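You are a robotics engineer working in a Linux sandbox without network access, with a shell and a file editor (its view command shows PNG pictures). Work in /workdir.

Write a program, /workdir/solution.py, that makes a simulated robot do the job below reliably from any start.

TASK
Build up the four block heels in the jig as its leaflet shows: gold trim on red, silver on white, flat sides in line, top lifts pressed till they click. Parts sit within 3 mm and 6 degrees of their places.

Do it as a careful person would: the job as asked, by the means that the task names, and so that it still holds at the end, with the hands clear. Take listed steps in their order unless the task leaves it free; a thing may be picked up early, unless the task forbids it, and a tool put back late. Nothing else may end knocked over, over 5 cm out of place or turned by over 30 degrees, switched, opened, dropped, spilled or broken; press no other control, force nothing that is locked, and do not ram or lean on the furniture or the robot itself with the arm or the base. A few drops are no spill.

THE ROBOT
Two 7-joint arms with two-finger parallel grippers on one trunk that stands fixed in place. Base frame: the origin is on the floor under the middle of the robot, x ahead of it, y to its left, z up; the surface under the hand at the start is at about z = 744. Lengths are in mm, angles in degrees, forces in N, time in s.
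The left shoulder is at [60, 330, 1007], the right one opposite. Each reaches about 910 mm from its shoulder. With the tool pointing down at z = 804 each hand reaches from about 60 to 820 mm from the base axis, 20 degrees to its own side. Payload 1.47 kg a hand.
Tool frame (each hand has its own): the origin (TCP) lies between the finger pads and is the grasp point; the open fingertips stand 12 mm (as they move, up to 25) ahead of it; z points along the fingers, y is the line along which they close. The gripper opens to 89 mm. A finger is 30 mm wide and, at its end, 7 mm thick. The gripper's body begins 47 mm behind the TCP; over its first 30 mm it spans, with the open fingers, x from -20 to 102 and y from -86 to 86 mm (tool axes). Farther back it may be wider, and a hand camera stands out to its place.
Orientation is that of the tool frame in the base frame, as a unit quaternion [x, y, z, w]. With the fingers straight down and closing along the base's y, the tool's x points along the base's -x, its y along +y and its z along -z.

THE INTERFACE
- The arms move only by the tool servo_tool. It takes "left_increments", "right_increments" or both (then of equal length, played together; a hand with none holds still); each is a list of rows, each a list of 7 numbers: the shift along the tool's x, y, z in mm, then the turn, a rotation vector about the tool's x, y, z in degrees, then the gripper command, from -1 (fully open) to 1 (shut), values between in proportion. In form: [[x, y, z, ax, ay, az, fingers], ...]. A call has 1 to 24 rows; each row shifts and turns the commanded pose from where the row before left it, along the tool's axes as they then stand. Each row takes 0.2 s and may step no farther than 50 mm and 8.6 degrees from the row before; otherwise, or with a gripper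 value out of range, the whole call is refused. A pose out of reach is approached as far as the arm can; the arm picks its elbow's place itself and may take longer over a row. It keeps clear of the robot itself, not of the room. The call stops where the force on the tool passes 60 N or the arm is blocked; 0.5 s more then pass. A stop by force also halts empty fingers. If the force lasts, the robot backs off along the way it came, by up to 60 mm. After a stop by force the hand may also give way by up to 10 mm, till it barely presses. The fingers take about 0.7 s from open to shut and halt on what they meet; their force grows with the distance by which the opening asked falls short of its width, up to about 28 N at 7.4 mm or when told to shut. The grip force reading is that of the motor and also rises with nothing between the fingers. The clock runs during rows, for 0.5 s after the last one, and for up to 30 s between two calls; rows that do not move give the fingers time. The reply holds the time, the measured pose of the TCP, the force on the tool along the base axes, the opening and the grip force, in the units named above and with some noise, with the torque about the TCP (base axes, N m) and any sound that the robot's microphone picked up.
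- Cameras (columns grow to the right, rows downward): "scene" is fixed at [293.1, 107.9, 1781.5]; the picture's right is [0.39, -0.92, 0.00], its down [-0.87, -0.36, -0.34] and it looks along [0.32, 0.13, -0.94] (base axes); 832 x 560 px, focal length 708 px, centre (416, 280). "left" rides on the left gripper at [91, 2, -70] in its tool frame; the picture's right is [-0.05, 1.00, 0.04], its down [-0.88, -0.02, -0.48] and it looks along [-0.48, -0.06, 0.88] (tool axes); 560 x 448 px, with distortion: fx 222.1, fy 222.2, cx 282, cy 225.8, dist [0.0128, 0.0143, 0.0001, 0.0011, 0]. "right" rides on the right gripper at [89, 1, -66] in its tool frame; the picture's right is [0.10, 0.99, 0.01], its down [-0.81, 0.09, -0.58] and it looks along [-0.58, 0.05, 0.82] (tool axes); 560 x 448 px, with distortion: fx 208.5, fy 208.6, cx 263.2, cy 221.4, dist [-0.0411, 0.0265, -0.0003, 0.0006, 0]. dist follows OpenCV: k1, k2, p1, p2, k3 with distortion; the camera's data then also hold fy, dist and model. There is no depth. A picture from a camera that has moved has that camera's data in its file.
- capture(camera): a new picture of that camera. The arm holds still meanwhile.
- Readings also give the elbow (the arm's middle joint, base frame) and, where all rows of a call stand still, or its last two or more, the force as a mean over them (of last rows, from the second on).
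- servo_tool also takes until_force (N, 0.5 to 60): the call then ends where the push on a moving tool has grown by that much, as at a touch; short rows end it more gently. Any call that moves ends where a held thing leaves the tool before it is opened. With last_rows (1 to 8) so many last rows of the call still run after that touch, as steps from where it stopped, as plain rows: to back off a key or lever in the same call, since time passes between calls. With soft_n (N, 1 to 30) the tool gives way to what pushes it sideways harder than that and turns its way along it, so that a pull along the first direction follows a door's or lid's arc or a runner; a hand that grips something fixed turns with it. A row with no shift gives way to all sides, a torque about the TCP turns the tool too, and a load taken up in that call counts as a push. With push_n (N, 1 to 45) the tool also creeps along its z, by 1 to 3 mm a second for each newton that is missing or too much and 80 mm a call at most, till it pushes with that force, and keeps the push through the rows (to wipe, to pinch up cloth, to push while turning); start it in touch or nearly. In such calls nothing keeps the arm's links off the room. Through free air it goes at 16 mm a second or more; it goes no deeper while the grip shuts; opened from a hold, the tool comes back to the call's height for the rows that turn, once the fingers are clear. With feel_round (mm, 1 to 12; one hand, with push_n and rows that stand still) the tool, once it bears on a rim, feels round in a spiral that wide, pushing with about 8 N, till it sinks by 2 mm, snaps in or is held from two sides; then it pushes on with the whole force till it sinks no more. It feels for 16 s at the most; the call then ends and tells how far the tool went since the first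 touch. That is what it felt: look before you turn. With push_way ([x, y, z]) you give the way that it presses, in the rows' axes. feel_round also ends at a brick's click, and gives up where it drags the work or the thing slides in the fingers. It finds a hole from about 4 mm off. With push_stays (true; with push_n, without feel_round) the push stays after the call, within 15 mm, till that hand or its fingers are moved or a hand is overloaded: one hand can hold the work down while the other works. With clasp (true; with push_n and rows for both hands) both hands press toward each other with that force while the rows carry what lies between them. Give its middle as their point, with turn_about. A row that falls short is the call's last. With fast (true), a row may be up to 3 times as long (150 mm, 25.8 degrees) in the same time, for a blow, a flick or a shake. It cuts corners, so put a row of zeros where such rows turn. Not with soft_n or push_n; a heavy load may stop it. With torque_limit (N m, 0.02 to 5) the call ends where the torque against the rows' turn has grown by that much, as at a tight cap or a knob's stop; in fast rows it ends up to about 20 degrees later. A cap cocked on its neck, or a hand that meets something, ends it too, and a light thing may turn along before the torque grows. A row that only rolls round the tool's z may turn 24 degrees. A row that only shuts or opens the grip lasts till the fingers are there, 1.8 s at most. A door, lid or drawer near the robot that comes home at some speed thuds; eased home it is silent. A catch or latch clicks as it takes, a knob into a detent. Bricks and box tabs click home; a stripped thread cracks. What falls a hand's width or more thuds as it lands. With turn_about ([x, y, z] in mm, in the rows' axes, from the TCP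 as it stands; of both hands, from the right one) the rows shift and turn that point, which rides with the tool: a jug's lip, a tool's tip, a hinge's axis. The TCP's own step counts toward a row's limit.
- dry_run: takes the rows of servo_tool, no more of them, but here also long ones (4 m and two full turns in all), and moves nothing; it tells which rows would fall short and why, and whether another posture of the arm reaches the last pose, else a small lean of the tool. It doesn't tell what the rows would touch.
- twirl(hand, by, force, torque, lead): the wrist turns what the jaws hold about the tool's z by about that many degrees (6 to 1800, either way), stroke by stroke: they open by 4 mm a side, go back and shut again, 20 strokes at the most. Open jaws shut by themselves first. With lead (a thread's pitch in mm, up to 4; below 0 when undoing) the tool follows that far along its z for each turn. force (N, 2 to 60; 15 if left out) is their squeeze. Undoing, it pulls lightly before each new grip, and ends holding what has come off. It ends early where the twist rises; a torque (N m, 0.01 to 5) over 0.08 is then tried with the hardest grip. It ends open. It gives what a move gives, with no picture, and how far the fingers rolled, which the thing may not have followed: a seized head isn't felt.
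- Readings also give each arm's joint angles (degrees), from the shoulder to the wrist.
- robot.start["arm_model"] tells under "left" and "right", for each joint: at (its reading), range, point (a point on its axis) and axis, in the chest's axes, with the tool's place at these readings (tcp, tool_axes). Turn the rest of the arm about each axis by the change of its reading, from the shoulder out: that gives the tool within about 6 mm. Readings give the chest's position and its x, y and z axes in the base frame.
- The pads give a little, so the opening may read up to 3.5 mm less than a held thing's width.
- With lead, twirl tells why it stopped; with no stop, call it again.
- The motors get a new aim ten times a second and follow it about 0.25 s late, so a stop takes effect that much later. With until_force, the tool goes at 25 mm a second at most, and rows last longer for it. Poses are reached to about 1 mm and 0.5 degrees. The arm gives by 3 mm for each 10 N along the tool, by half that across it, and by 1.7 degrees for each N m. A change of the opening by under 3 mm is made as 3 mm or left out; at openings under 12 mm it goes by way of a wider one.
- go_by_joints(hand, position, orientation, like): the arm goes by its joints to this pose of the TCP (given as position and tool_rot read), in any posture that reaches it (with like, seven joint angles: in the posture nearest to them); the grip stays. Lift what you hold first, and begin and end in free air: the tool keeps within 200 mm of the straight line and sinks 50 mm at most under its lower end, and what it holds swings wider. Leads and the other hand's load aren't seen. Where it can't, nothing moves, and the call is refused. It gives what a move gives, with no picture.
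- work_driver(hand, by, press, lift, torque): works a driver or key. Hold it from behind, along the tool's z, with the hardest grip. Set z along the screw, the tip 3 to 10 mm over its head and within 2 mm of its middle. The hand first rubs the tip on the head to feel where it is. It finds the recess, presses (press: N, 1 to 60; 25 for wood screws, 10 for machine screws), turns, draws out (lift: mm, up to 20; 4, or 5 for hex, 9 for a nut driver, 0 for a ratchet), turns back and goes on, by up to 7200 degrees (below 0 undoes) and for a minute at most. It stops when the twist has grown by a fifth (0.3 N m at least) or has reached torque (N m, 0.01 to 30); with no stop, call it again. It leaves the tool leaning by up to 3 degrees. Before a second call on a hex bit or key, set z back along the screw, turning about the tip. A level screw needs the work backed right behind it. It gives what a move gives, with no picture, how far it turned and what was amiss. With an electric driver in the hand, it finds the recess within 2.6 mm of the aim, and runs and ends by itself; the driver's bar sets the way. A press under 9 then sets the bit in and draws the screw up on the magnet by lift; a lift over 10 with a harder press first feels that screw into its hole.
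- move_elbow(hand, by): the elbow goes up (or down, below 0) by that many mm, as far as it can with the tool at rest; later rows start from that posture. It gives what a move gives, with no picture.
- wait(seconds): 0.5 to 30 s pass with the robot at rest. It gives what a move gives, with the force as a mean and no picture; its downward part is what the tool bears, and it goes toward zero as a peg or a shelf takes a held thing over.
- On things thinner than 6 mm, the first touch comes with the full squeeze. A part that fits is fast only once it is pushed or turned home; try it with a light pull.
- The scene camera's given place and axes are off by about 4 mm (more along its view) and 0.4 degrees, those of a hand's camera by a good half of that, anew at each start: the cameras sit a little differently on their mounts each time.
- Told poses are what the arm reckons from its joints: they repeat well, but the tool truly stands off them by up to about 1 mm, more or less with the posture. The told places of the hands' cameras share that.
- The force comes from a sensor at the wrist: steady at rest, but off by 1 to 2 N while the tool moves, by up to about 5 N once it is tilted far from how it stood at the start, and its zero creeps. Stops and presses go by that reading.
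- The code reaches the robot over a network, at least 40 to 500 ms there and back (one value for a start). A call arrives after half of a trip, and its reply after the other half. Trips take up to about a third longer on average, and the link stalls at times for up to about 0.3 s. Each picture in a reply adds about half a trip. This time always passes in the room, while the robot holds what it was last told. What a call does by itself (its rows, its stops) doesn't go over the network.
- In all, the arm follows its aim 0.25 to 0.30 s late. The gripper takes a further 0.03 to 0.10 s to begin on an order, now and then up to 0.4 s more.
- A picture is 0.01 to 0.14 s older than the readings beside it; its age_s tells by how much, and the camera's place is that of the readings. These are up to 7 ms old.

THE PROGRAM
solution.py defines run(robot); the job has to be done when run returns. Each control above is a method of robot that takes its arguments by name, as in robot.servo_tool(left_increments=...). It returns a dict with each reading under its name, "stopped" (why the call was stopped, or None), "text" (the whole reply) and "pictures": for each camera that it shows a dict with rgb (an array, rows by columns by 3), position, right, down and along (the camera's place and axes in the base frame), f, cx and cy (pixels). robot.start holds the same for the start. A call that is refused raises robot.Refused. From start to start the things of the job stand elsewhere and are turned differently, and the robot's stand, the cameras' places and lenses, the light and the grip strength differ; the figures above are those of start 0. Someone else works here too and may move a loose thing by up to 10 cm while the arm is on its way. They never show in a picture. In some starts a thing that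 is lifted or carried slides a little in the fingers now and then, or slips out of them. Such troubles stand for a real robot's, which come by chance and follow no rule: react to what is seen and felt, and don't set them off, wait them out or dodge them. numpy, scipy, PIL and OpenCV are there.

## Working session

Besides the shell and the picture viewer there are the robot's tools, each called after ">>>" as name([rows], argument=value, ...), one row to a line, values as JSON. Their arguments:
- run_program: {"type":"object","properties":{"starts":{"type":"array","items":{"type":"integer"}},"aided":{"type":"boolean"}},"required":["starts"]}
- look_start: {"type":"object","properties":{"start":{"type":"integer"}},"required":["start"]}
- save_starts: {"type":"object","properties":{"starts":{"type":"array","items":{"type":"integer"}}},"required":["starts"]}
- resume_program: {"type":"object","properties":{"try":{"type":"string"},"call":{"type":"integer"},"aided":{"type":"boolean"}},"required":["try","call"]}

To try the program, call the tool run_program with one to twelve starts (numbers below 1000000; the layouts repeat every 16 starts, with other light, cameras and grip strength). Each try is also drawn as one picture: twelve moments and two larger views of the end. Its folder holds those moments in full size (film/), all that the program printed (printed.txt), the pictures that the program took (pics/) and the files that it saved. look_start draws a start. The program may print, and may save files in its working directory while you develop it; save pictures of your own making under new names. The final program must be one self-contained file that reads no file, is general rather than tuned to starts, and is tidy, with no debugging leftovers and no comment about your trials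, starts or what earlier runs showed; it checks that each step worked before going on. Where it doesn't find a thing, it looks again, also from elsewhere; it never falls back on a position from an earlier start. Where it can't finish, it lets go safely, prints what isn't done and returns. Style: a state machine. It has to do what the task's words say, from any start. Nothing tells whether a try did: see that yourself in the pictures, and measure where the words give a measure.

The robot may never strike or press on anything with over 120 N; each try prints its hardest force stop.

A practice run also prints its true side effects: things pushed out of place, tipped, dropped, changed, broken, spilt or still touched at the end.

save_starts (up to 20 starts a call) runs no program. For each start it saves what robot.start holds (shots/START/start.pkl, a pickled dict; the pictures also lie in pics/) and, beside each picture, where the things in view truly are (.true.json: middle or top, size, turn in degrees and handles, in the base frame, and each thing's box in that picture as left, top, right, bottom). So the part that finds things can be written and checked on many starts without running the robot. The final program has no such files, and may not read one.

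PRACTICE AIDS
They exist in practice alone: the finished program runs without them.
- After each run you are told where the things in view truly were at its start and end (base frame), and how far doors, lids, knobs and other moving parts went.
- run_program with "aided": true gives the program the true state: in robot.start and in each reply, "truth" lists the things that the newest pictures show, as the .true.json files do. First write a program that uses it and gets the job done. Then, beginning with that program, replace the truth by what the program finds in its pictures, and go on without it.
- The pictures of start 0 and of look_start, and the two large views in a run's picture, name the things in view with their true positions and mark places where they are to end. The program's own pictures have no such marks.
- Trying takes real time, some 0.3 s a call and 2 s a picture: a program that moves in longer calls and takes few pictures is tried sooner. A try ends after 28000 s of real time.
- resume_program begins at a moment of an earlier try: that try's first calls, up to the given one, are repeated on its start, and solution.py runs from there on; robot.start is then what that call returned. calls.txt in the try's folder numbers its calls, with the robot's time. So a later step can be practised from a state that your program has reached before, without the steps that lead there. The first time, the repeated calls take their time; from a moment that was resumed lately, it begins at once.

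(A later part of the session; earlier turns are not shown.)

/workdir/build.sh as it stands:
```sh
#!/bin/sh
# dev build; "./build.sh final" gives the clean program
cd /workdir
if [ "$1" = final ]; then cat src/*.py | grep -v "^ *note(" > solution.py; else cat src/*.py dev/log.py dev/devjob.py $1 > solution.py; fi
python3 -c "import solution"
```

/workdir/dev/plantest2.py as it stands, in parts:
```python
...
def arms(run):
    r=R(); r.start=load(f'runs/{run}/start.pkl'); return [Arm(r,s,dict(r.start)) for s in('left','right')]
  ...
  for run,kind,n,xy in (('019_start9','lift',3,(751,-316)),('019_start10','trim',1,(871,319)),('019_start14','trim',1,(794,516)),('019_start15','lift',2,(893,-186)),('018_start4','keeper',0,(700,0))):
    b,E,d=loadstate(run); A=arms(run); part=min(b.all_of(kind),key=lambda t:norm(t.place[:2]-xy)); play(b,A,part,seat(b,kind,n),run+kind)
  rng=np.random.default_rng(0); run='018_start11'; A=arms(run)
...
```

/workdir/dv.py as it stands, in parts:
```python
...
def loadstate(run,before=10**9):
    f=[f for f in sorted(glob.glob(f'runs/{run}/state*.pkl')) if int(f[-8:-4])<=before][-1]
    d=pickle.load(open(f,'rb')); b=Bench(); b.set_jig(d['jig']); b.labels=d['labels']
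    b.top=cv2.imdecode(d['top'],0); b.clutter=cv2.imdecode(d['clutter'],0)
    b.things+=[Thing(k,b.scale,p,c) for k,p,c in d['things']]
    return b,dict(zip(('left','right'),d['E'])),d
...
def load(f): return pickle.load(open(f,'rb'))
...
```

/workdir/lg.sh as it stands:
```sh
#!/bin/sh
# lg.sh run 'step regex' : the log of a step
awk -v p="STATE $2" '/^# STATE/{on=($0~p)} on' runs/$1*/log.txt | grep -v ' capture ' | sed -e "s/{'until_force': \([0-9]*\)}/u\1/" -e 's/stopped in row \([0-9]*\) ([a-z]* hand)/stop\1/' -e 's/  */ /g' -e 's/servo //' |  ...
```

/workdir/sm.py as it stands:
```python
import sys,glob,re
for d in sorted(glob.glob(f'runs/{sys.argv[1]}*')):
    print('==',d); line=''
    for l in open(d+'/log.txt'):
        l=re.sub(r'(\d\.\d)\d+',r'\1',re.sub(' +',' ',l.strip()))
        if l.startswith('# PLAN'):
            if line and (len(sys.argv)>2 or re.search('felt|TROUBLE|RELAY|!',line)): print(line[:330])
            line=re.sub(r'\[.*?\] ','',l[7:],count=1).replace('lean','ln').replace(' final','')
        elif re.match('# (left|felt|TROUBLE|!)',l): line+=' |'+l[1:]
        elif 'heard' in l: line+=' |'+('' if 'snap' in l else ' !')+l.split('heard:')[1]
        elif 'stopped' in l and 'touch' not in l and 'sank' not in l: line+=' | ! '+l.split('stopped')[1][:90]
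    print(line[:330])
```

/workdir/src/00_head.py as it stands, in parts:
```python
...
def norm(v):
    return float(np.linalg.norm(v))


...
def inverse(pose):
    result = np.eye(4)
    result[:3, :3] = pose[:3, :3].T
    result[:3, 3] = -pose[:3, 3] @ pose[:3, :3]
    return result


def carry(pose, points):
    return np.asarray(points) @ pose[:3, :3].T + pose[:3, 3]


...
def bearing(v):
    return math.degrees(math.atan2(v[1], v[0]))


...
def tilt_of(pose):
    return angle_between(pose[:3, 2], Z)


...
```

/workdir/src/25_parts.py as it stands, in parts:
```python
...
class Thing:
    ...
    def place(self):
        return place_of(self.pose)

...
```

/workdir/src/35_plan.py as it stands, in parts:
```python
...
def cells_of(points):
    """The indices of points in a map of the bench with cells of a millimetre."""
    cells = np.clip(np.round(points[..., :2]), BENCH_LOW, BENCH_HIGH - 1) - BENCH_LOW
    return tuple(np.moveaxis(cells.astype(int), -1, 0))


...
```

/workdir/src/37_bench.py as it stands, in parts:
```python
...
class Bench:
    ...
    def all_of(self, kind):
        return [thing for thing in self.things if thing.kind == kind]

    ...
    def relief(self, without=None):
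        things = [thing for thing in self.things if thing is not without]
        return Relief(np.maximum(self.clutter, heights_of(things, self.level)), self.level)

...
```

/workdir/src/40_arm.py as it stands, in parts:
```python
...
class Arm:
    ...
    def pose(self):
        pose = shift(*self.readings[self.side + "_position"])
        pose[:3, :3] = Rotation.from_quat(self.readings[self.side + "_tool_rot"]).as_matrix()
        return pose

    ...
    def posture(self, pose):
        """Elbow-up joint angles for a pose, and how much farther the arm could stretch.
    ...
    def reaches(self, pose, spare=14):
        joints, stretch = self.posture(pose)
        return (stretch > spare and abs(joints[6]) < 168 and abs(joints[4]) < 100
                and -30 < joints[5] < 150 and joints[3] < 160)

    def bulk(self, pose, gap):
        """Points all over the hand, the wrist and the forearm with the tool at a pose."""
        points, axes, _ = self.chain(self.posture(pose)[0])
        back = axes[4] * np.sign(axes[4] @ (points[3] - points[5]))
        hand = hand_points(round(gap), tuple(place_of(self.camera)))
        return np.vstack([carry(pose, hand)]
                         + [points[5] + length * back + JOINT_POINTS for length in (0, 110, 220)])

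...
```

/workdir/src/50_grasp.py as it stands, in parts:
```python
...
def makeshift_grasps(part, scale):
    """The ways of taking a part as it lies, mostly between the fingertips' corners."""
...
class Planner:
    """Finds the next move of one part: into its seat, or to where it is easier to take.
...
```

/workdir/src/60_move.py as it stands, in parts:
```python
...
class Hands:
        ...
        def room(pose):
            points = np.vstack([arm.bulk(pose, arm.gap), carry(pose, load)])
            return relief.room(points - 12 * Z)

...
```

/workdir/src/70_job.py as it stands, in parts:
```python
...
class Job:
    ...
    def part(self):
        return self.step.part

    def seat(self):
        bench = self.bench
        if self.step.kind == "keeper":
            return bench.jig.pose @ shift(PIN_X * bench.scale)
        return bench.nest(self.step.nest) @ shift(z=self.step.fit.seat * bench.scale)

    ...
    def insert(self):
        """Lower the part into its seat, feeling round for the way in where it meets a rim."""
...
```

View /workdir/v/a.png

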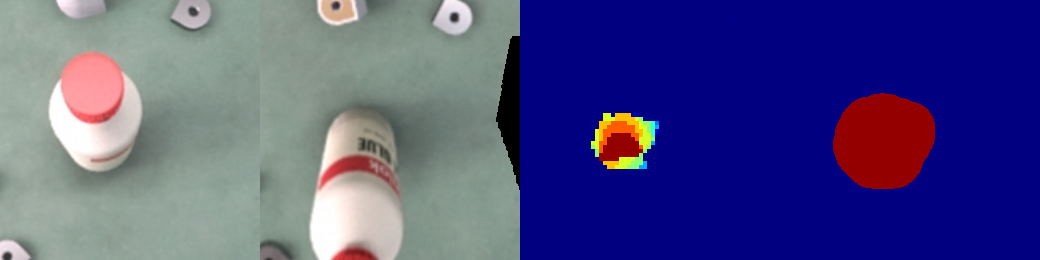

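```bash
cd /workdir && sed -i "s/    b,E,d=loadstate(run); A=arms(run); part=min/    b,E,d=loadstate(run); A=arms(run); b.clutter[:450,:420]*=(run!='019_start15'); part=min/" dev/plantest2.py && python3 -m dev.plantest2 && ./build.sh
```

```text
019_start9lift [ 750. -315.  756.]
    cost 15.1 right g0 c4.7 t36>36 lean 0 0 [ 649. -238.  756.] 7.4s
    cost 2.2 left g2 c0.3 t36>0 lean 36 0 [ 572. -105.  810.] 2.1s
019_start10trim [871. 318. 742.]
    cost 19.6 left g0 c5.2 t0>0 lean 45 45 [677. 304. 741.] 12.3s
    cost 1.2 left g2 c0.3 t0>0 lean 0 0 [584. 129. 796.] 1.6s
019_start14trim [794. 516. 748.]
    cost 16.0 left g0 c4.4 t0>0 lean 15 15 [660. 378. 748.] 3.6s
    cost 1.6 left g2 c0.3 t0>0 lean 0 0 [568. 212. 804.] 1.6s
019_start15lift [ 894. -187.  751.]
    cost 26.5 right g0 c7.7 t35>35 lean 45 45 [ 782. -201.  751.] 10.1s
    cost 2.9 right g2 c0.3 t35>0 lean 35 0 [677. -35. 805.] 1.3s
018_start4keeper [653.  -1. 737.]
    cost inf   NONE ('right', [array([ 662., -190.,  766.]), array([ 662., -181.,  766.]), array([ 694., -149.,  765.])])
lift [432. 279. 753.]
    cost 13.5 left g1 c5.8 t180>87 lean 62 31 [464. 261. 762.] 3.0s
    cost 10.1 left g1 c4.3 t87>36 lean 0 50 [451. 266. 756.] 21.3s
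    cost 2.7 left g2 c0.3 t36>0 lean 36 0 [575. 258. 810.] 2.4s
lift [401. 317. 753.]
    cost 21.7 left g0 c3.4 t180>180 lean 0 0 [377. 397. 753.] 10.0s
    cost 11.9 left g1 c5.8 t180>87 lean 62 31 [374. 394. 762.] 3.0s
    cost 11.1 right g1 c5.5 t87>36 lean 55 4 [454. 265. 756.] 25.0s
    cost 2.9 left g2 c0.3 t36>0 lean 36 0 [575. 258. 810.] 2.4s
tube [448. 313. 749.]
    cost 13.5 right g2 c6.1 t90>0 lean 62 28 [575. 258. 774.] 3.0s
tube [447. 299. 749.]
    cost inf   NONE None
heel [459. 277. 768.]
    cost 16.4 left g1 c7.7 t98>0 lean 62 36 [379. 256. 745.] 26.7s
    cost 0.7 left g2 c0.3 t0>0 lean 0 0 [575. 258. 757.] 1.5s
heel [430. 323. 768.]
    cost 18.3 right g1 c10.7 t98>0 lean 62 36 [389. 259. 745.] 29.5s
    cost 1.3 left g2 c0.3 t0>0 lean 0 0 [575. 258. 757.] 1.6s
heel [415. 289. 790.]
    cost 11.3 left g1 c5.5 t180>98 lean 55 27 [401. 256. 768.] 3.6s
    cost 16.3 left g1 c8.9 t98>0 lean 62 37 [394. 256. 745.] 27.1s
    cost 0.8 left g2 c0.3 t0>0 lean 0 0 [575. 258. 757.] 1.6s
trim [410. 309. 762.]
    cost 9.9 left g1 c4.3 t90>36 lean 0 54 [408. 255. 755.] 16.4s
    cost 4.7 left g2 c1.9 t36>0 lean 20 16 [575. 258. 802.] 1.6s
```

```bash
cd /workdir && ./build.sh && rm -rf src_023 && cp -r src src_023
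```

```text
(no output)
```

>>> run_program(starts=[31,10,14,13], aided=true)

```text
start 31: the program ran to its end; ended at 1208 s after 623 calls; force stops 0; side effects: none; picture: runs/024_start31/film.png
truly, at the start (base frame, mm): keeper bar middle [785.0, -78.0, 747.0], turned -82.0 degrees; red block heel middle [602.0, 244.0, 762.0], turned -66.0 degrees; steel heel tube middle [791.0, 260.0, 763.0], turned 145.0 degrees; gold trim plate middle [780.0, 391.0, 744.0], turned 169.0 degrees; red block heel middle [568.0, -82.0, 762.0], turned 141.0 degrees; steel heel tube middle [775.0, 233.0, 763.0], turned -119.0 degrees; gold trim plate middle [572.0, 114.0, 744.0], turned 129.0 degrees; white block heel middle [664.0, -289.0, 762.0], turned 12.0 degrees; steel heel tube middle [759.0, 207.0, 763.0], turned -121.0 degrees; silver trim plate middle [404.0, -219.0, 744.0], turned -43.0 degrees; white block heel middle [432.0, 104.0, 762.0], turned -131.0 degrees; steel heel tube middle [742.0, 180.0, 763.0], turned 15.0 degrees; silver trim plate middle [644.0, -402.0, 744.0], turned 152.0 degrees; top lift middle [695.0, -231.0, 749.0], turned -18.0 degrees; top lift middle [481.0, -182.0, 749.0], turned -88.0 degrees; top lift middle [766.0, -292.0, 749.0], turned -62.0 degrees
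truly, at the end (base frame, mm): keeper bar middle [642.0, -1.0, 759.0], turned -87.0 degrees; red block heel middle [671.0, 105.0, 774.0], turned -87.0 degrees; gold trim plate middle [672.0, 105.0, 800.0], turned -87.0 degrees; red block heel middle [674.0, 35.0, 774.0], turned -88.0 degrees; gold trim plate middle [674.0, 35.0, 800.0], turned -88.0 degrees; white block heel middle [681.0, -106.0, 774.0], turned -87.0 degrees; steel heel tube middle [677.0, -36.0, 786.0], turned -112.0 degrees; silver trim plate middle [676.0, -36.0, 800.0], turned -86.0 degrees; white block heel middle [676.0, -36.0, 774.0], turned -87.0 degrees; steel heel tube middle [681.0, -106.0, 786.0], turned 0.0 degrees; silver trim plate middle [681.0, -105.0, 800.0], turned -87.0 degrees; top lift middle [674.0, 35.0, 802.0], turned -88.0 degrees; top lift middle [671.0, 105.0, 802.0], turned -86.0 degrees; top lift middle [677.0, -36.0, 802.0], turned -88.0 degrees; top lift middle [894.0, -183.0, 749.0], turned -19.0 degrees
keeper: the part is not where it was
lift 4: no hand can get at the part
lift 4: no hand can get at the part
lift 4: no hand can get at the part
lift 4: no hand can get at the part
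lift 4: no hand can get at the part
lift 4: no hand can get at the part
lift 4: no hand can get at the part
lift 4: no hand can get at the part
lift 4: no hand can get at the part
lift 4: no hand can get at the part
Not done: lift 4

start 10: the program ran to its end; ended at 1173 s after 603 calls; force stops 0; side effects: none; picture: runs/024_start10/film.png
truly, at the start (base frame, mm): keeper bar middle [670.0, 86.0, 748.0], turned -95.0 degrees; red block heel middle [337.0, -21.0, 763.0], turned 173.0 degrees; steel heel tube middle [735.0, 240.0, 764.0], turned -30.0 degrees; gold trim plate middle [816.0, 345.0, 746.0], turned -74.0 degrees; red block heel middle [445.0, 113.0, 763.0], turned -81.0 degrees; steel heel tube middle [734.0, 209.0, 764.0], turned 76.0 degrees; gold trim plate middle [587.0, 396.0, 746.0], turned -159.0 degrees; white block heel middle [688.0, 329.0, 763.0], turned 98.0 degrees; steel heel tube middle [734.0, 179.0, 764.0], turned 103.0 degrees; silver trim plate middle [629.0, -321.0, 746.0], turned 89.0 degrees; white block heel middle [548.0, 339.0, 763.0], turned -166.0 degrees; steel heel tube middle [734.0, 148.0, 764.0], turned -130.0 degrees; silver trim plate middle [518.0, -262.0, 746.0], turned -47.0 degrees; top lift middle [672.0, -143.0, 750.0], turned -20.0 degrees; top lift middle [787.0, -206.0, 750.0], turned 98.0 degrees; top lift middle [577.0, -320.0, 750.0], turned 8.0 degrees
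truly, at the end (base frame, mm): keeper bar middle [553.0, 95.0, 759.0], turned -88.0 degrees; red block heel middle [583.0, 130.0, 775.0], turned -89.0 degrees; gold trim plate middle [583.0, 130.0, 800.0], turned -86.0 degrees; red block heel middle [581.0, 199.0, 775.0], turned -89.0 degrees; gold trim plate middle [582.0, 199.0, 800.0], turned -89.0 degrees; white block heel middle [588.0, -7.0, 775.0], turned -88.0 degrees; silver trim plate middle [589.0, -7.0, 800.0], turned -88.0 degrees; white block heel middle [586.0, 61.0, 775.0], turned -88.0 degrees; steel heel tube middle [589.0, -7.0, 786.0], turned -115.0 degrees; silver trim plate middle [586.0, 61.0, 800.0], turned -88.0 degrees; top lift middle [582.0, 199.0, 802.0], turned -88.0 degrees; top lift middle [586.0, 61.0, 802.0], turned -89.0 degrees; top lift middle [589.0, -7.0, 802.0], turned -87.0 degrees; top lift middle [584.0, 130.0, 802.0], turned -88.0 degrees; spare glue bottle middle [370.0, 476.0, 828.0], turned -146.0 degrees
keeper: it does not go home
All four heels are built up.

start 14: the program ran to its end; ended at 988 s after 574 calls; force stops 0; side effects: none; picture: runs/024_start14/film.png
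truly, at the start (base frame, mm): keeper bar middle [662.0, 236.0, 754.0], turned -97.0 degrees; red block heel middle [473.0, 518.0, 770.0], turned 113.0 degrees; steel heel tube middle [747.0, 325.0, 770.0], turned 104.0 degrees; gold trim plate middle [794.0, 516.0, 752.0], turned 101.0 degrees; red block heel middle [394.0, 359.0, 770.0], turned 32.0 degrees; steel heel tube middle [747.0, 294.0, 770.0], turned 22.0 degrees; gold trim plate middle [557.0, -133.0, 752.0], turned 122.0 degrees; white block heel middle [568.0, -58.0, 770.0], turned -25.0 degrees; steel heel tube middle [748.0, 263.0, 770.0], turned -46.0 degrees; silver trim plate middle [639.0, 479.0, 752.0], turned -109.0 degrees; white block heel middle [345.0, 173.0, 770.0], turned 122.0 degrees; steel heel tube middle [748.0, 232.0, 770.0], turned -11.0 degrees; silver trim plate middle [661.0, -223.0, 752.0], turned -112.0 degrees; top lift middle [754.0, 417.0, 756.0], turned -3.0 degrees; top lift middle [744.0, 102.0, 763.0], turned -119.0 degrees; top lift middle [625.0, -18.0, 756.0], turned -5.0 degrees
truly, at the end (base frame, mm): keeper bar middle [533.0, 179.0, 766.0], turned -92.0 degrees; red block heel middle [570.0, 283.0, 782.0], turned -91.0 degrees; gold trim plate middle [570.0, 283.0, 807.0], turned -93.0 degrees; red block heel middle [567.0, 212.0, 781.0], turned -92.0 degrees; gold trim plate middle [568.0, 212.0, 807.0], turned -92.0 degrees; white block heel middle [564.0, 72.0, 781.0], turned -92.0 degrees; silver trim plate middle [566.0, 142.0, 807.0], turned -92.0 degrees; white block heel middle [565.0, 142.0, 782.0], turned -92.0 degrees; silver trim plate middle [565.0, 73.0, 807.0], turned -92.0 degrees; top lift middle [570.0, 283.0, 810.0], turned -94.0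 degrees; top lift middle [568.0, 212.0, 810.0], turned -92.0 degrees; top lift middle [566.0, 142.0, 810.0], turned -93.0 degrees; top lift middle [564.0, 72.0, 810.0], turned -92.0 degrees
heel 3: the part is not where it was
All four heels are built up.

start 13: the program ran to its end; ended at 1009 s after 622 calls; force stops 0; side effects: none; picture: runs/024_start13/film.png
truly, at the start (base frame, mm): keeper bar middle [743.0, 102.0, 747.0], turned -88.0 degrees; red block heel middle [529.0, -27.0, 764.0], turned -157.0 degrees; steel heel tube middle [820.0, 250.0, 764.0], turned 161.0 degrees; gold trim plate middle [674.0, 298.0, 744.0], turned -113.0 degrees; red block heel middle [524.0, -149.0, 764.0], turned 150.0 degrees; steel heel tube middle [824.0, 216.0, 764.0], turned -71.0 degrees; gold trim plate middle [745.0, 392.0, 744.0], turned -5.0 degrees; white block heel middle [536.0, 194.0, 764.0], turned -11.0 degrees; steel heel tube middle [828.0, 182.0, 764.0], turned -19.0 degrees; silver trim plate middle [536.0, -324.0, 744.0], turned 110.0 degrees; white block heel middle [424.0, 261.0, 764.0], turned 22.0 degrees; steel heel tube middle [833.0, 148.0, 764.0], turned -138.0 degrees; silver trim plate middle [610.0, -137.0, 744.0], turned 78.0 degrees; top lift middle [784.0, -242.0, 749.0], turned 17.0 degrees; top lift middle [589.0, -191.0, 749.0], turned 122.0 degrees; top lift middle [485.0, 80.0, 749.0], turned -137.0 degrees
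truly, at the end (base frame, mm): keeper bar middle [596.0, 84.0, 760.0], turned -95.0 degrees; red block heel middle [642.0, 195.0, 777.0], turned -96.0 degrees; gold trim plate middle [633.0, 119.0, 805.0], turned -94.0 degrees; red block heel middle [633.0, 118.0, 777.0], turned -95.0 degrees; gold trim plate middle [642.0, 195.0, 805.0], turned -94.0 degrees; white block heel middle [620.0, -33.0, 777.0], turned -95.0 degrees; silver trim plate middle [620.0, -32.0, 805.0], turned -95.0 degrees; white block heel middle [628.0, 43.0, 777.0], turned -95.0 degrees; steel heel tube middle [620.0, -33.0, 790.0], turned -146.0 degrees; silver trim plate middle [629.0, 43.0, 805.0], turned -96.0 degrees; top lift middle [620.0, -33.0, 808.0], turned -96.0 degrees; top lift middle [629.0, 43.0, 808.0], turned -95.0 degrees; top lift middle [642.0, 195.0, 808.0], turned -94.0 degrees; top lift middle [634.0, 118.0, 808.0], turned -98.0 degrees
heel 3: it did not go in
All four heels are built up.
```

```bash
cd /workdir && python3 sm.py 024 | grep -v "^tube.*felt \[[^|]*$" | cut -c1-260
```

```text
== runs/024_start10
keeper left t0>0 g2 ln 0 0 yaw -90 | left 13.3 | left 7.0 | TROUBLE keeper press it does not go home | ! lost at [554. 95. 742.] [([553.0, 186.0, 774.0], -89.0, 5)]
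keeper left t15>0 g2 ln 15 0 yaw -90 | left 15.5 | felt [-1.8 1.9 12.7] | left -0.4
lift 3 right t37>37 g0 ln 15 15 yaw 137 RELAY [ 692.4 -162.5 751.3] | ! lost at [ 692. -162. 742.] [([694.0, -163.0, 750.0], -144.0, 36)]
lift 4 right t37>0 g2 ln 37 0 yaw 0 | left 1.1 | snap | left -0.7
== runs/024_start13
heel 3 left t0>0 g2 ln 0 0 yaw -90 | left 15.8 | felt [ 0.0 1.7 16.8 ] | TROUBLE heel 3 insert it did not go in | left 2.9
keeper left t0>0 g2 ln 0 0 yaw -90 | left 18.4 | felt [ 1.5 1.4 14.5] | left 1.4
trim 1 left t0>0 g2 ln 0 0 yaw 0 | left 5.8 | felt [-0.6 -0.2 -1.0]
trim 2 left t0>0 g2 ln 0 0 yaw -90 | left 7.2 | felt [ 1.0 1.9 -1.1]
lift 1 left t36>0 g2 ln 36 0 yaw 0 | ! REFUSED go_by_joints it found no way there; nothing moved [642. 197. 875.] [13. 30. -0. 92. -0. 59. 8.] from [ 10. 12. 1. 140. -84. -20. 53.] | ! REFUSED go_by_joints it found no way there; nothing moved [663. 209. 871.] 
lift 2 right t34>34 g2 ln 2 2 yaw 0 RELAY [ 725.1 -100.2 748.6]
lift 3 right t36>36 g2 ln 1 1 yaw 180 RELAY [ 597.4 -166.0 748.4]
lift 4 right t38>38 g0 ln 15 15 yaw -135 RELAY [ 672.5 -170.2 748.6] | ! lost at [ 673. -170. 737.] [([671.0, -167.0, 749.0], 26.0, 36)]
lift 4 right t35>0 g2 ln 35 0 yaw 0 | left 1.4 | snap | left 1.5
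== runs/024_start14
heel 3 left t0>0 g2 ln 0 0 yaw 0 | TROUBLE heel 3 approach the part is not where it was | ! lost at [346. 173. 748.] [([381.0, 124.0, 770.0], 111.0, 0)]
trim 1 left t0>0 g0 ln 15 15 yaw 150 RELAY [646.0 393.6 747.8] | ! lost at [646. 394. 748.] [([646.0, 393.0, 752.0], -169.0, 0), ([639.0, 479.0, 752.0], -109.0, 0)]
lift 1 left t38>0 g2 ln 38 0 yaw 0 | left 0.1 | ! straighten trim 10.8 | snap | left -0.2
lift 2 left t1>0 g2 ln 9 8 yaw 0 | left 1.2 | ! straighten lift -5.1 | snap | left 0.0
lift 4 left t37>0 g2 ln 21 16 yaw 0 | left 0.4 | snap | stopped in row 17 (left hand): touch | left -0.9
== runs/024_start31
keeper right t0>0 g0 ln 12 12 yaw 90 RELAY [540. -54.9 740.1] | ! lost at [540. -55. 740.] [([540.0, -55.0, 747.0], -73.0, 0)]
keeper left t0>0 g2 ln 0 0 yaw -90 | TROUBLE keeper approach the part is not where it was | ! lost at [540. -54. 740.] [([540.0, -55.0, 747.0], -73.0, 0)]
keeper left t0>0 g2 ln 0 0 yaw -90 | left 17.0 | felt [ 0.3 1.5 13.5] | left -0.2
lift 1 left t37>0 g2 ln 37 0 yaw 0 | left 8.0 | felt [ 1.1 -0.3 0.4] | ! straighten lift -5.3 | snap | left -0.1
lift 3 right t36>36 g2 ln 2 2 yaw 0 RELAY [ 753.2 -224.6 750.1]
lift 3 right t35>0 g2 ln 35 0 yaw 0 | left 1.6 | snap | left 0.0 | TROUBLE lift 4 choose no hand can get at the part | ! lost at [ 894. -184. 740.] [([894.0, -183.0, 749.0], -19.0, 36)] | TROUBLE lift 4 choose no hand can get at the part | ! lost at [ 894. -18
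```

```bash
cd /workdir
cat > /tmp/t.py <<'E'
import sys; sys.path.insert(0,'/workdir')
from dev.plantest2 import *
b,E,d=loadstate('024_start31',600); A=arms('024_start31'); a=A[1]
for c in range(560,620,3):
    b,E,d=loadstate('024_start31',c); part=min(b.all_of('lift'),key=lambda t:norm(t.place[:2]-(893,-186)))
    if part.place[0]>880: break
P=Planner(b,A,part,seat(b,'lift',2)); print(part.place)
for g in makeshift_grasps(part,b.scale):
    T=part.pose@g.tool
    if a.reaches(T,5) and g.opening-g.width<8:
        B=a.bulk(T,g.opening); hit=P.relief.layers[cells_of(B)][:,1]>=B[:,2]-b.level
        print(round(180-tilt_of(T)),round(bearing(T[:3,2])),round(g.cost,1),a.posture(T)[0].round(),round(a.posture(T)[1]),hit.sum(),carry(inverse(T),B[hit])[[0,-1]].round().tolist() if hit.any() else '',(B[hit]-Z*b.level)[[0,-1]].round().tolist() if hit.any() else P.relief.room(B))
E
python3 /tmp/t.py | sed 's/\.0//g'; ./lg.sh 024_start14 'lift 1' 150 | sed -n '/check_line/,$p' | grep "seen\|error\|!" ; echo; ./lg.sh 024_start10 'keeper' 150 | grep "seen\|held\|error\|!\|spot\|left \|touch" | head -14; echo;  ./lg.sh 024_start13 'heel 3' 150 | grep "seen\|held\|error\|!\|spot\|left \|touch"; echo; ./lg.sh 024_start31 'keeper' 150 | grep "seen\|held\|TROUB" | head -9
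```

```text
[ 893.96 -184.29  749.7 ]
55 -27 10.7 [ 16.  78.   0.  42. -70.  36.  94.] 9 4 [[-16, 19, -2], [-6, 244, -363]] [[863, -195, 15], [503, -262, 231]]
55 -27 10.4 [ 16.  80.   0.  39. -69.  36.  92.] 7 2 [[-16, 24, -2], [-12, 245, -362]] [[865, -201, 15], [503, -263, 226]]
62 -27 10.5 [ 17.  77.   0.  45. -85.  38. 108.] 12 13 [[-16, 20, -12], [-18, 31, -16]] [[853, -190, 17], [845, -198, 17]]
62 -27 11.4 [ 16.  78.   0.  44. -84.  38. 106.] 11 10 [[-16, 20, -12], [-18, 31, -16]] [[857, -191, 17], [848, -200, 17]]
62 -27 11.1 [ 16.  80.   0.  41. -83.  38. 105.] 8 9 [[-16, 19, -12], [59, 253, -366]] [[861, -193, 17], [508, -275, 249]]
45 -17 8.8 [ 12.  76.   0.  43. -48.  28.  66.] 10 4 [[-87, 181, -356], [-63, 193, -373]] [[533, -265, 219], [535, -278, 248]]
45 -17 8.8 [ 12.  78.   0.  40. -47.  29.  65.] 7 4 [[-91, 181, -355], [-70, 193, -371]] [[535, -266, 216], [535, -278, 242]]
55 -17 9.2 [ 12.  73.   0.  50. -78.  24.  95.] 18 4 [[-23, 185, -365], [-9, 210, -392]] [[528, -268, 218], [508, -288, 245]]
55 -17 9.2 [ 12.  75.   0.  48. -76.  24.  93.] 16 6 [[-27, 186, -365], [6, 195, -378]] [[530, -269, 215], [535, -280, 249]]
55 -17 9.2 [ 12.  76.   0.  46. -75.  24.  92.] 13 7 [[-30, 186, -365], [-35, 182, -385]] [[532, -270, 212], [515, -260, 220]]
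62 -17 9.5 [ 13.  73.   0.  52. -98.  27. 114.] 21 12 [[-16, 19, -12], [40, 204, -391]] [[855, -195, 17], [506, -281, 244]]
62 -17 9.5 [ 13.  74.   0.  51. -96.  26. 112.] 19 10 [[-16, 19, -12], [53, 190, -376]] [[859, -196, 17], [533, -274, 249]]
62 -17 9.5 [ 13.  75.   0.  49. -95.  26. 111.] 16 9 [[-16, 19, -12], [48, 191, -376]] [[863, -197, 17], [534, -276, 245]]
45 -7 10 [ 10.  74.   0.  50. -45.  17.  55.] 18 8 [[-119, 137, -348], [-79, 126, -383]] [[541, -283, 191], [546, -272, 244]]
45 -7 10.3 [ 10.  75.   0.  48. -42.  18.  53.] 15 10 [[-123, 136, -347], [-84, 126, -382]] [[542, -282, 188], [546, -271, 239]]
45 -7 9.5 [ 10.  76.   0.  45. -40.  19.  51.] 12 10 [[-127, 135, -347], [-91, 125, -381]] [[544, -280, 185], [547, -271, 234]]
55 -7 10.4 [  9.  72.   0.  53. -84.  13.  93.] 22 9 [[-51, 149, -360], [-3, 135, -388]] [[541, -294, 192], [546, -281, 247]]
55 -7 10.5 [  9.  74.   0.  51. -82.  13.  91.] 19 9 [[-55, 149, -360], [-9, 136, -388]] [[542, -294, 189], [547, -282, 243]]
55 -7 10.3 [  9.  75.   0.  49. -79.  13.  88.] 17 11 [[-60, 149, -360], [-15, 136, -388]] [[543, -294, 185], [548, -282, 238]]
45 3 9.9 [  9.  74.   0.  53. -25.  10.  29.] 22 13 [[-145, 87, -357], [-99, 74, -391]] [[540, -294, 179], [547, -281, 236]]
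45 3 8.6 [  9.  75.   0.  50. -23.  11.  27.] 18 13 [[-149, 85, -356], [-104, 73, -391]] [[541, -292, 176], [548, -279, 231]]
62 3 11.5 [ 16.  79.   0.  56.  35. -20. -27.] 27 10 [[-16, -30, -12], [8, 55, -402]] [[862, -161, 17], [534, -262, 221]]
62 3 10.6 [ 16.  80.   0.  53.  39. -19. -31.] 22 6 [[-18, -42, -16], [-15, 67, -427]] [[861, -148, 17], [505, -275, 213]]
45 13 8.2 [ 10.  74.   0.  54.  13.   8. -15.] 23 11 [[-155, 9, -362], [-106, 0, -395]] [[536, -280, 175], [545, -269, 233]]
45 13 8.2 [ 10.  75.   0.  51.  12.   9. -14.] 19 12 [[-158, 10, -361], [-111, 1, -395]] [[538, -281, 173], [546, -270, 229]]
55 13 9.3 [  8.  74.   0.  61.  -1. -10.  -3.] 35 21 [[-121, 23, -372], [-20, 22, -400]] [[526, -297, 141], [560, -288, 240]]
55 13 8.6 [ 9. 75.  0. 59. -1. -9. -3.] 32 21 [[-123, 23, -373], [-24, 22, -400]] [[528, -297, 140], [561, -288, 237]]
62 13 10.8 [  7.  77.   0.  61. -16. -21.  12.] 35 32 [[-16, -30, -13], [11, 37, -388]] [[857, -166, 17], [562, -303, 217]]
62 13 8.9 [  6.  79.   0.  58. -17. -20.  13.] 31 29 [[-16, -32, -13], [7, 37, -389]] [[861, -164, 17], [563, -303, 214]]
45 23 7.7 [ 10.  74.   0.  51.  40.  14. -48.] 20 10 [[-139, -54, -363], [-94, -61, -395]] [[539, -281, 187], [545, -270, 241]]
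45 23 7.7 [ 10.  75.   0.  49.  38.  15. -46.] 17 12 [[-143, -52, -363], [-100, -60, -394]] [[541, -282, 184], [546, -271, 237]]
45 23 9.6 [ 10.  76.   0.  46.  36.  16. -44.] 14 12 [[-147, -51, -362], [-105, -59, -393]] [[543, -282, 181], [547, -272, 232]]
55 23 8.1 [ 12.  74.   0.  50.  82.   9. -88.] 18 9 [[-16, -32, -2], [-52, -81, -415]] [[864, -167, 15], [514, -262, 222]]
55 23 8.7 [ 12.  76.   0.  48.  79.   9. -85.] 15 9 [[-76, -70, -377], [-58, -81, -415]] [[538, -263, 181], [515, -262, 218]]
45 33 7 [  8.  76.   0.  45.  47.  24. -63.] 12 11 [[-16, -32, 3], [-88, -105, -387]] [[863, -171, 15], [549, -287, 240]]
45 33 8.6 [  8.  77.   0.  43.  45.  25. -61.] 10 11 [[-133, -94, -358], [-94, -105, -386]] [[549, -301, 188], [550, -287, 235]]
55 33 7.4 [  8.  73.   0.  51.  80.  20. -94.] 19 16 [[-16, -32, -2], [-11, -109, -396]] [[857, -174, 15], [547, -284, 245]]
55 33 7.9 [  8.  75.   0.  49.  79.  20. -93.] 16 14 [[-16, -32, -2], [-17, -110, -396]] [[861, -172, 15], [548, -282, 240]]
55 33 9 [  9.  76.   0.  47.  77.  20. -91.] 14 12 [[-16, -32, -2], [-22, -110, -396]] [[865, -171, 15], [548, -282, 236]]
62 33 7.7 [   8.   74.    0.   51.  100.   22. -113.] 19 25 [[-16, -33, -13], [34, -105, -396]] [[851, -178, 18], [548, -288, 241]]
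62 33 9.2 [   8.   75.    0.   49.   99.   22. -112.] 17 21 [[-16, -32, -13], [29, -105, -396]] [[855, -177, 18], [549, -287, 237]]
55 43 7.3 [  5.  77.   0.  45.  72.  32. -93.] 12 23 [[-16, -29, 9], [-1, -169, -363]] [[864, -176, 10], [552, -276, 235]]
55 43 7.8 [  5.  78.   0.  42.  71.  32. -92.] 9 20 [[-16, -32, -2], [-7, -170, -363]] [[859, -178, 15], [552, -274, 230]]
55 43 8.6 [  5.  80.   0.  40.  69.  32. -90.] 7 15 [[-16, -31, -2], [-13, -171, -363]] [[863, -176, 15], [552, -273, 225]]
62 43 7.1 [   4.   76.    0.   48.   89.   34. -110.] 15 39 [[-16, -30, 9], [43, -164, -362]] [[864, -177, 8], [552, -282, 233]]
62 43 8.1 [   4.   77.    0.   46.   87.   34. -107.] 13 33 [[-16, -31, -13], [38, -166, -362]] [[851, -186, 18], [552, -280, 229]]
62 43 8.1 [   4.   78.    0.   44.   87.   33. -106.] 11 29 [[-16, -32, -13], [33, -167, -362]] [[854, -183, 18], [553, -279, 225]]
# seen lift share 0.93 moved [-0.22 0.44 -0. ] turned [0. 0. 0.5] true-est [ 0.4 -0.3 1. ] yaw -0.1 tilt 0/0.0
# seen trim share 0.84 moved [-0.61 1.06 0. ] turned [-0. -0. 11.] true-est [-0.5 0.9 -0.8] yaw -2.1 tilt 0/0.0
# error trim [ 1.39 0.39 -7.91] 10.778428432089258
# ! straighten trim 10.8
# seen lift share 0.79 moved [ 0.2 -0.31 -0. ] turned [-0. 0. 6.8] true-est [-0. 0.5 1. ] yaw -0.1 tilt 0/0.0
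# seen lift share 0.92 moved [-0.41 0.16 -0. ] turned [0. 0. 0.4] true-est [0.4 0.3 1. ] yaw -0.5 tilt 0/0.0
# seen trim share 1.00 moved [-0.29 -0.14 -0. ] turned [ 0. 0. -1.6] true-est [-0.7 0.3 -0.8] yaw 0.3 tilt 0/0.0
# error trim [ 1.6 0.09 -7.91] -1.6215738896336587
# error lift [ 1.6 0.09 -0. ] -1.8510976209943169
# seen lift share 0.72 moved [ 0.79 -0.38 -0. ] turned [-0. -0. -0.9] true-est [-1.8 0.8 0. ] yaw 0.4 tilt 0/0.0
# error lift [ 2.4 -0.27 -0. ] -2.7511244805030812

# seen keeper share 0.97 moved [-0.48 -0.2 0.01] turned [ 0. 0. -0.1] true-est [0.3 0.9 0.4] yaw 0.2 tilt 0/0.1
# seen keeper share 1.00 moved [ 0.15 -0.06 -0. ] turned [ 0. -0. 0.1] true-est [0.2 0.9 0.4] yaw 0.1 tilt 0/0.1
# seen keeper share 0.75 moved [ 7.54 -0.89 -0. ] turned [-0. -0. 0.] true-est [ 8.6 90.8 0.4] yaw 0.1 tilt 0/0.1
# held keeper share 0.68 moved [-0.01 -0.18 0. ] turned [-0. 0.4 0.1] true-est [ 8.6 91. 0.7] yaw 0.2 tilt 0/0.3
# held keeper share 0.65 moved [ 0.03 -0. 0.04] turned [-0. 1.6 0.1] true-est [-2.9 91.6 0.6] yaw 0.2 tilt 0/1.5
# seen jig share 0.99 moved [ 0.01 0.43 -0.01] turned [0. 0. 0.] 
# spot [0. 0.]
# left 13.3956399805827
# seen keeper share 0.69 moved [1.46 0.98 0. ] turned [ 0. -0. -0.8] true-est [-1.5 91. 14.6] yaw 0.0 tilt 5/0.0
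# error keeper [1.49 0.94 0. ] -0.7673009401192867
165 318.3 l [ 0.02 0.01 50. ] u4 p [547.0, 94.1, 797.6] F [0.2, 0.0, 0.4] gap 0.0 22.9 stop16: touch
# left 7.056525350428615
# ! lost at [554. 95. 742.] [([553.0, 186.0, 774.0], -89.0, 5)]
# PLAN keeper left [550.82 185.99 768.17] t15>0 g2 lean 15 0 yaw -90 final

# seen heel share 0.86 moved [-1.3 0.03 -0. ] turned [-0. 0. 0.9] true-est [ 0.3 -0.3 2.8] yaw 0.7 tilt 0/0.0
# seen heel share 0.91 moved [-0.57 -0.2 0. ] turned [ 0. 0. -0.] true-est [ 0.8 -0.1 2.8] yaw 0.7 tilt 0/0.0
# held heel share 0.82 moved [ 0.31 -0.29 -0. ] turned [ 0.1 -0.1 1.9] true-est [0.7 0.2 3.1] yaw 2.7 tilt 0/0.2
# held heel share 0.71 moved [ 0.22 0.19 -0.15] turned [ 0.1 0.3 -1. ] true-est [-0.4 -1.7 2.7] yaw 1.0 tilt 0/0.3
# seen jig share 0.97 moved [-0.69 1.11 -0.01] turned [-0. -0. -0.1] 
# spot [0. 0.]
107 177.6 l [-0.2 0.15 14.83] u4 p [626.5, 43.2, 818.6] F [-0.3, 0.3, 0.7] gap 37.8 27.0 stop3: touch
# left 15.802444128407501
114 201.4 l [ 0.02 -0.25 19.9 ] u4 p [627.7, 45.5, 819.6] F [-0.7, -0.1, 0.5] gap 37.1 27.3 stop4: touch
# held heel share 0.82 moved [ 1.98 0.46 13.57] turned [-0.3 0.5 -1.3] true-est [ 0.7 -0.4 -0.4] yaw -0.9 tilt 2/0.6
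# seen jig share 0.92 moved [ 0.06 -0.26 -0.02] turned [ 0. -0. -0.] 
# spot [0. 0.]
122 211.2 l [ 0.42 -0.11 14.82] u4 p [626.7, 44.9, 819.3] F [-0.4, 0.1, 0.2] gap 37.1 26.9 stop9: touch
# left 2.945362471181511
# seen heel share 0.89 moved [ 0.15 0.91 -0. ] turned [-0. 0. -1.7] true-est [-0.4 -1.4 2.3] yaw 1.1 tilt 0/0.1
# error heel [ 0.07 0.92 -0. ] -1.6707959541913975
# PLAN heel 4 left [535.98 194.69 737.48] t0>0 g2 lean 0 0 yaw -90 final

# seen keeper share 0.60 moved [-0.2 0.1 0.01] turned [-0. 0. -0.1] true-est [ 0.6 -0.1 0.4] yaw 0.4 tilt 0/0.1
# seen keeper share 1.00 moved [ 0.15 0.05 -0. ] turned [ 0. -0. 0.1] true-est [ 0.5 -0.2 0.4] yaw 0.4 tilt 0/0.1
# seen keeper share 0.99 moved [ 0.07 -0.61 -0. ] turned [-0. -0. -0.1] true-est [0.4 0.4 0.4] yaw 0.4 tilt 0/0.1
# held keeper share 0.90 moved [-0.11 -0.38 -0.08] turned [-0.3 -0. 0.2] true-est [-0. 0.9 0.5] yaw 0.5 tilt 0/0.2
# seen keeper share 0.48 moved [-1.22 -0.38 -0. ] turned [-0. 0. 0.] true-est [ 1.4 -0.5 -0.3] yaw -0.4 tilt 0/0.0
# TROUBLE keeper approach the part is not where it was
# seen keeper share 0.55 moved [-0.6 -0.19 -0. ] turned [-0. 0. 0.5] true-est [ 0.4 -0.8 0.8] yaw -0.9 tilt 0/0.0
# seen keeper share 1.00 moved [ 0.39 0.98 -0. ] turned [ 0. 0. -0.6] true-est [ 0. -1.8 0.9] yaw -0.4 tilt 0/0.0
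# seen keeper share 1.00 moved [-0.21 0.94 -0.01] turned [ 0. 0. -0.] true-est [ 0.2 -2.7 0.9] yaw -0.3 tilt 0/0.0
```

```bash
cd /workdir
python3 - <<'E'
import glob,pickle,cv2,numpy as np
S={}
for f in glob.glob('runs/0[12]*/cap*.pkl')[::3]:
    for t in pickle.load(open(f,'rb')).get('truth',[]):
        if t['size'][2]>60: S.setdefault(t['name'],set()).add((int(t['size'][0]),int(t['size'][2])))
for k,v in S.items(): print(k,sorted(v,key=lambda x:-x[1])[:8])
f=sorted(glob.glob('runs/024_start31/ov*keeper-approach_seen*')); cv2.imwrite('v/a.png',cv2.imread(f[3])[150:650])
E
```

```text
Traceback (most recent call last):
  File "<stdin>", line 5, in <module>
KeyError: 'size'
```

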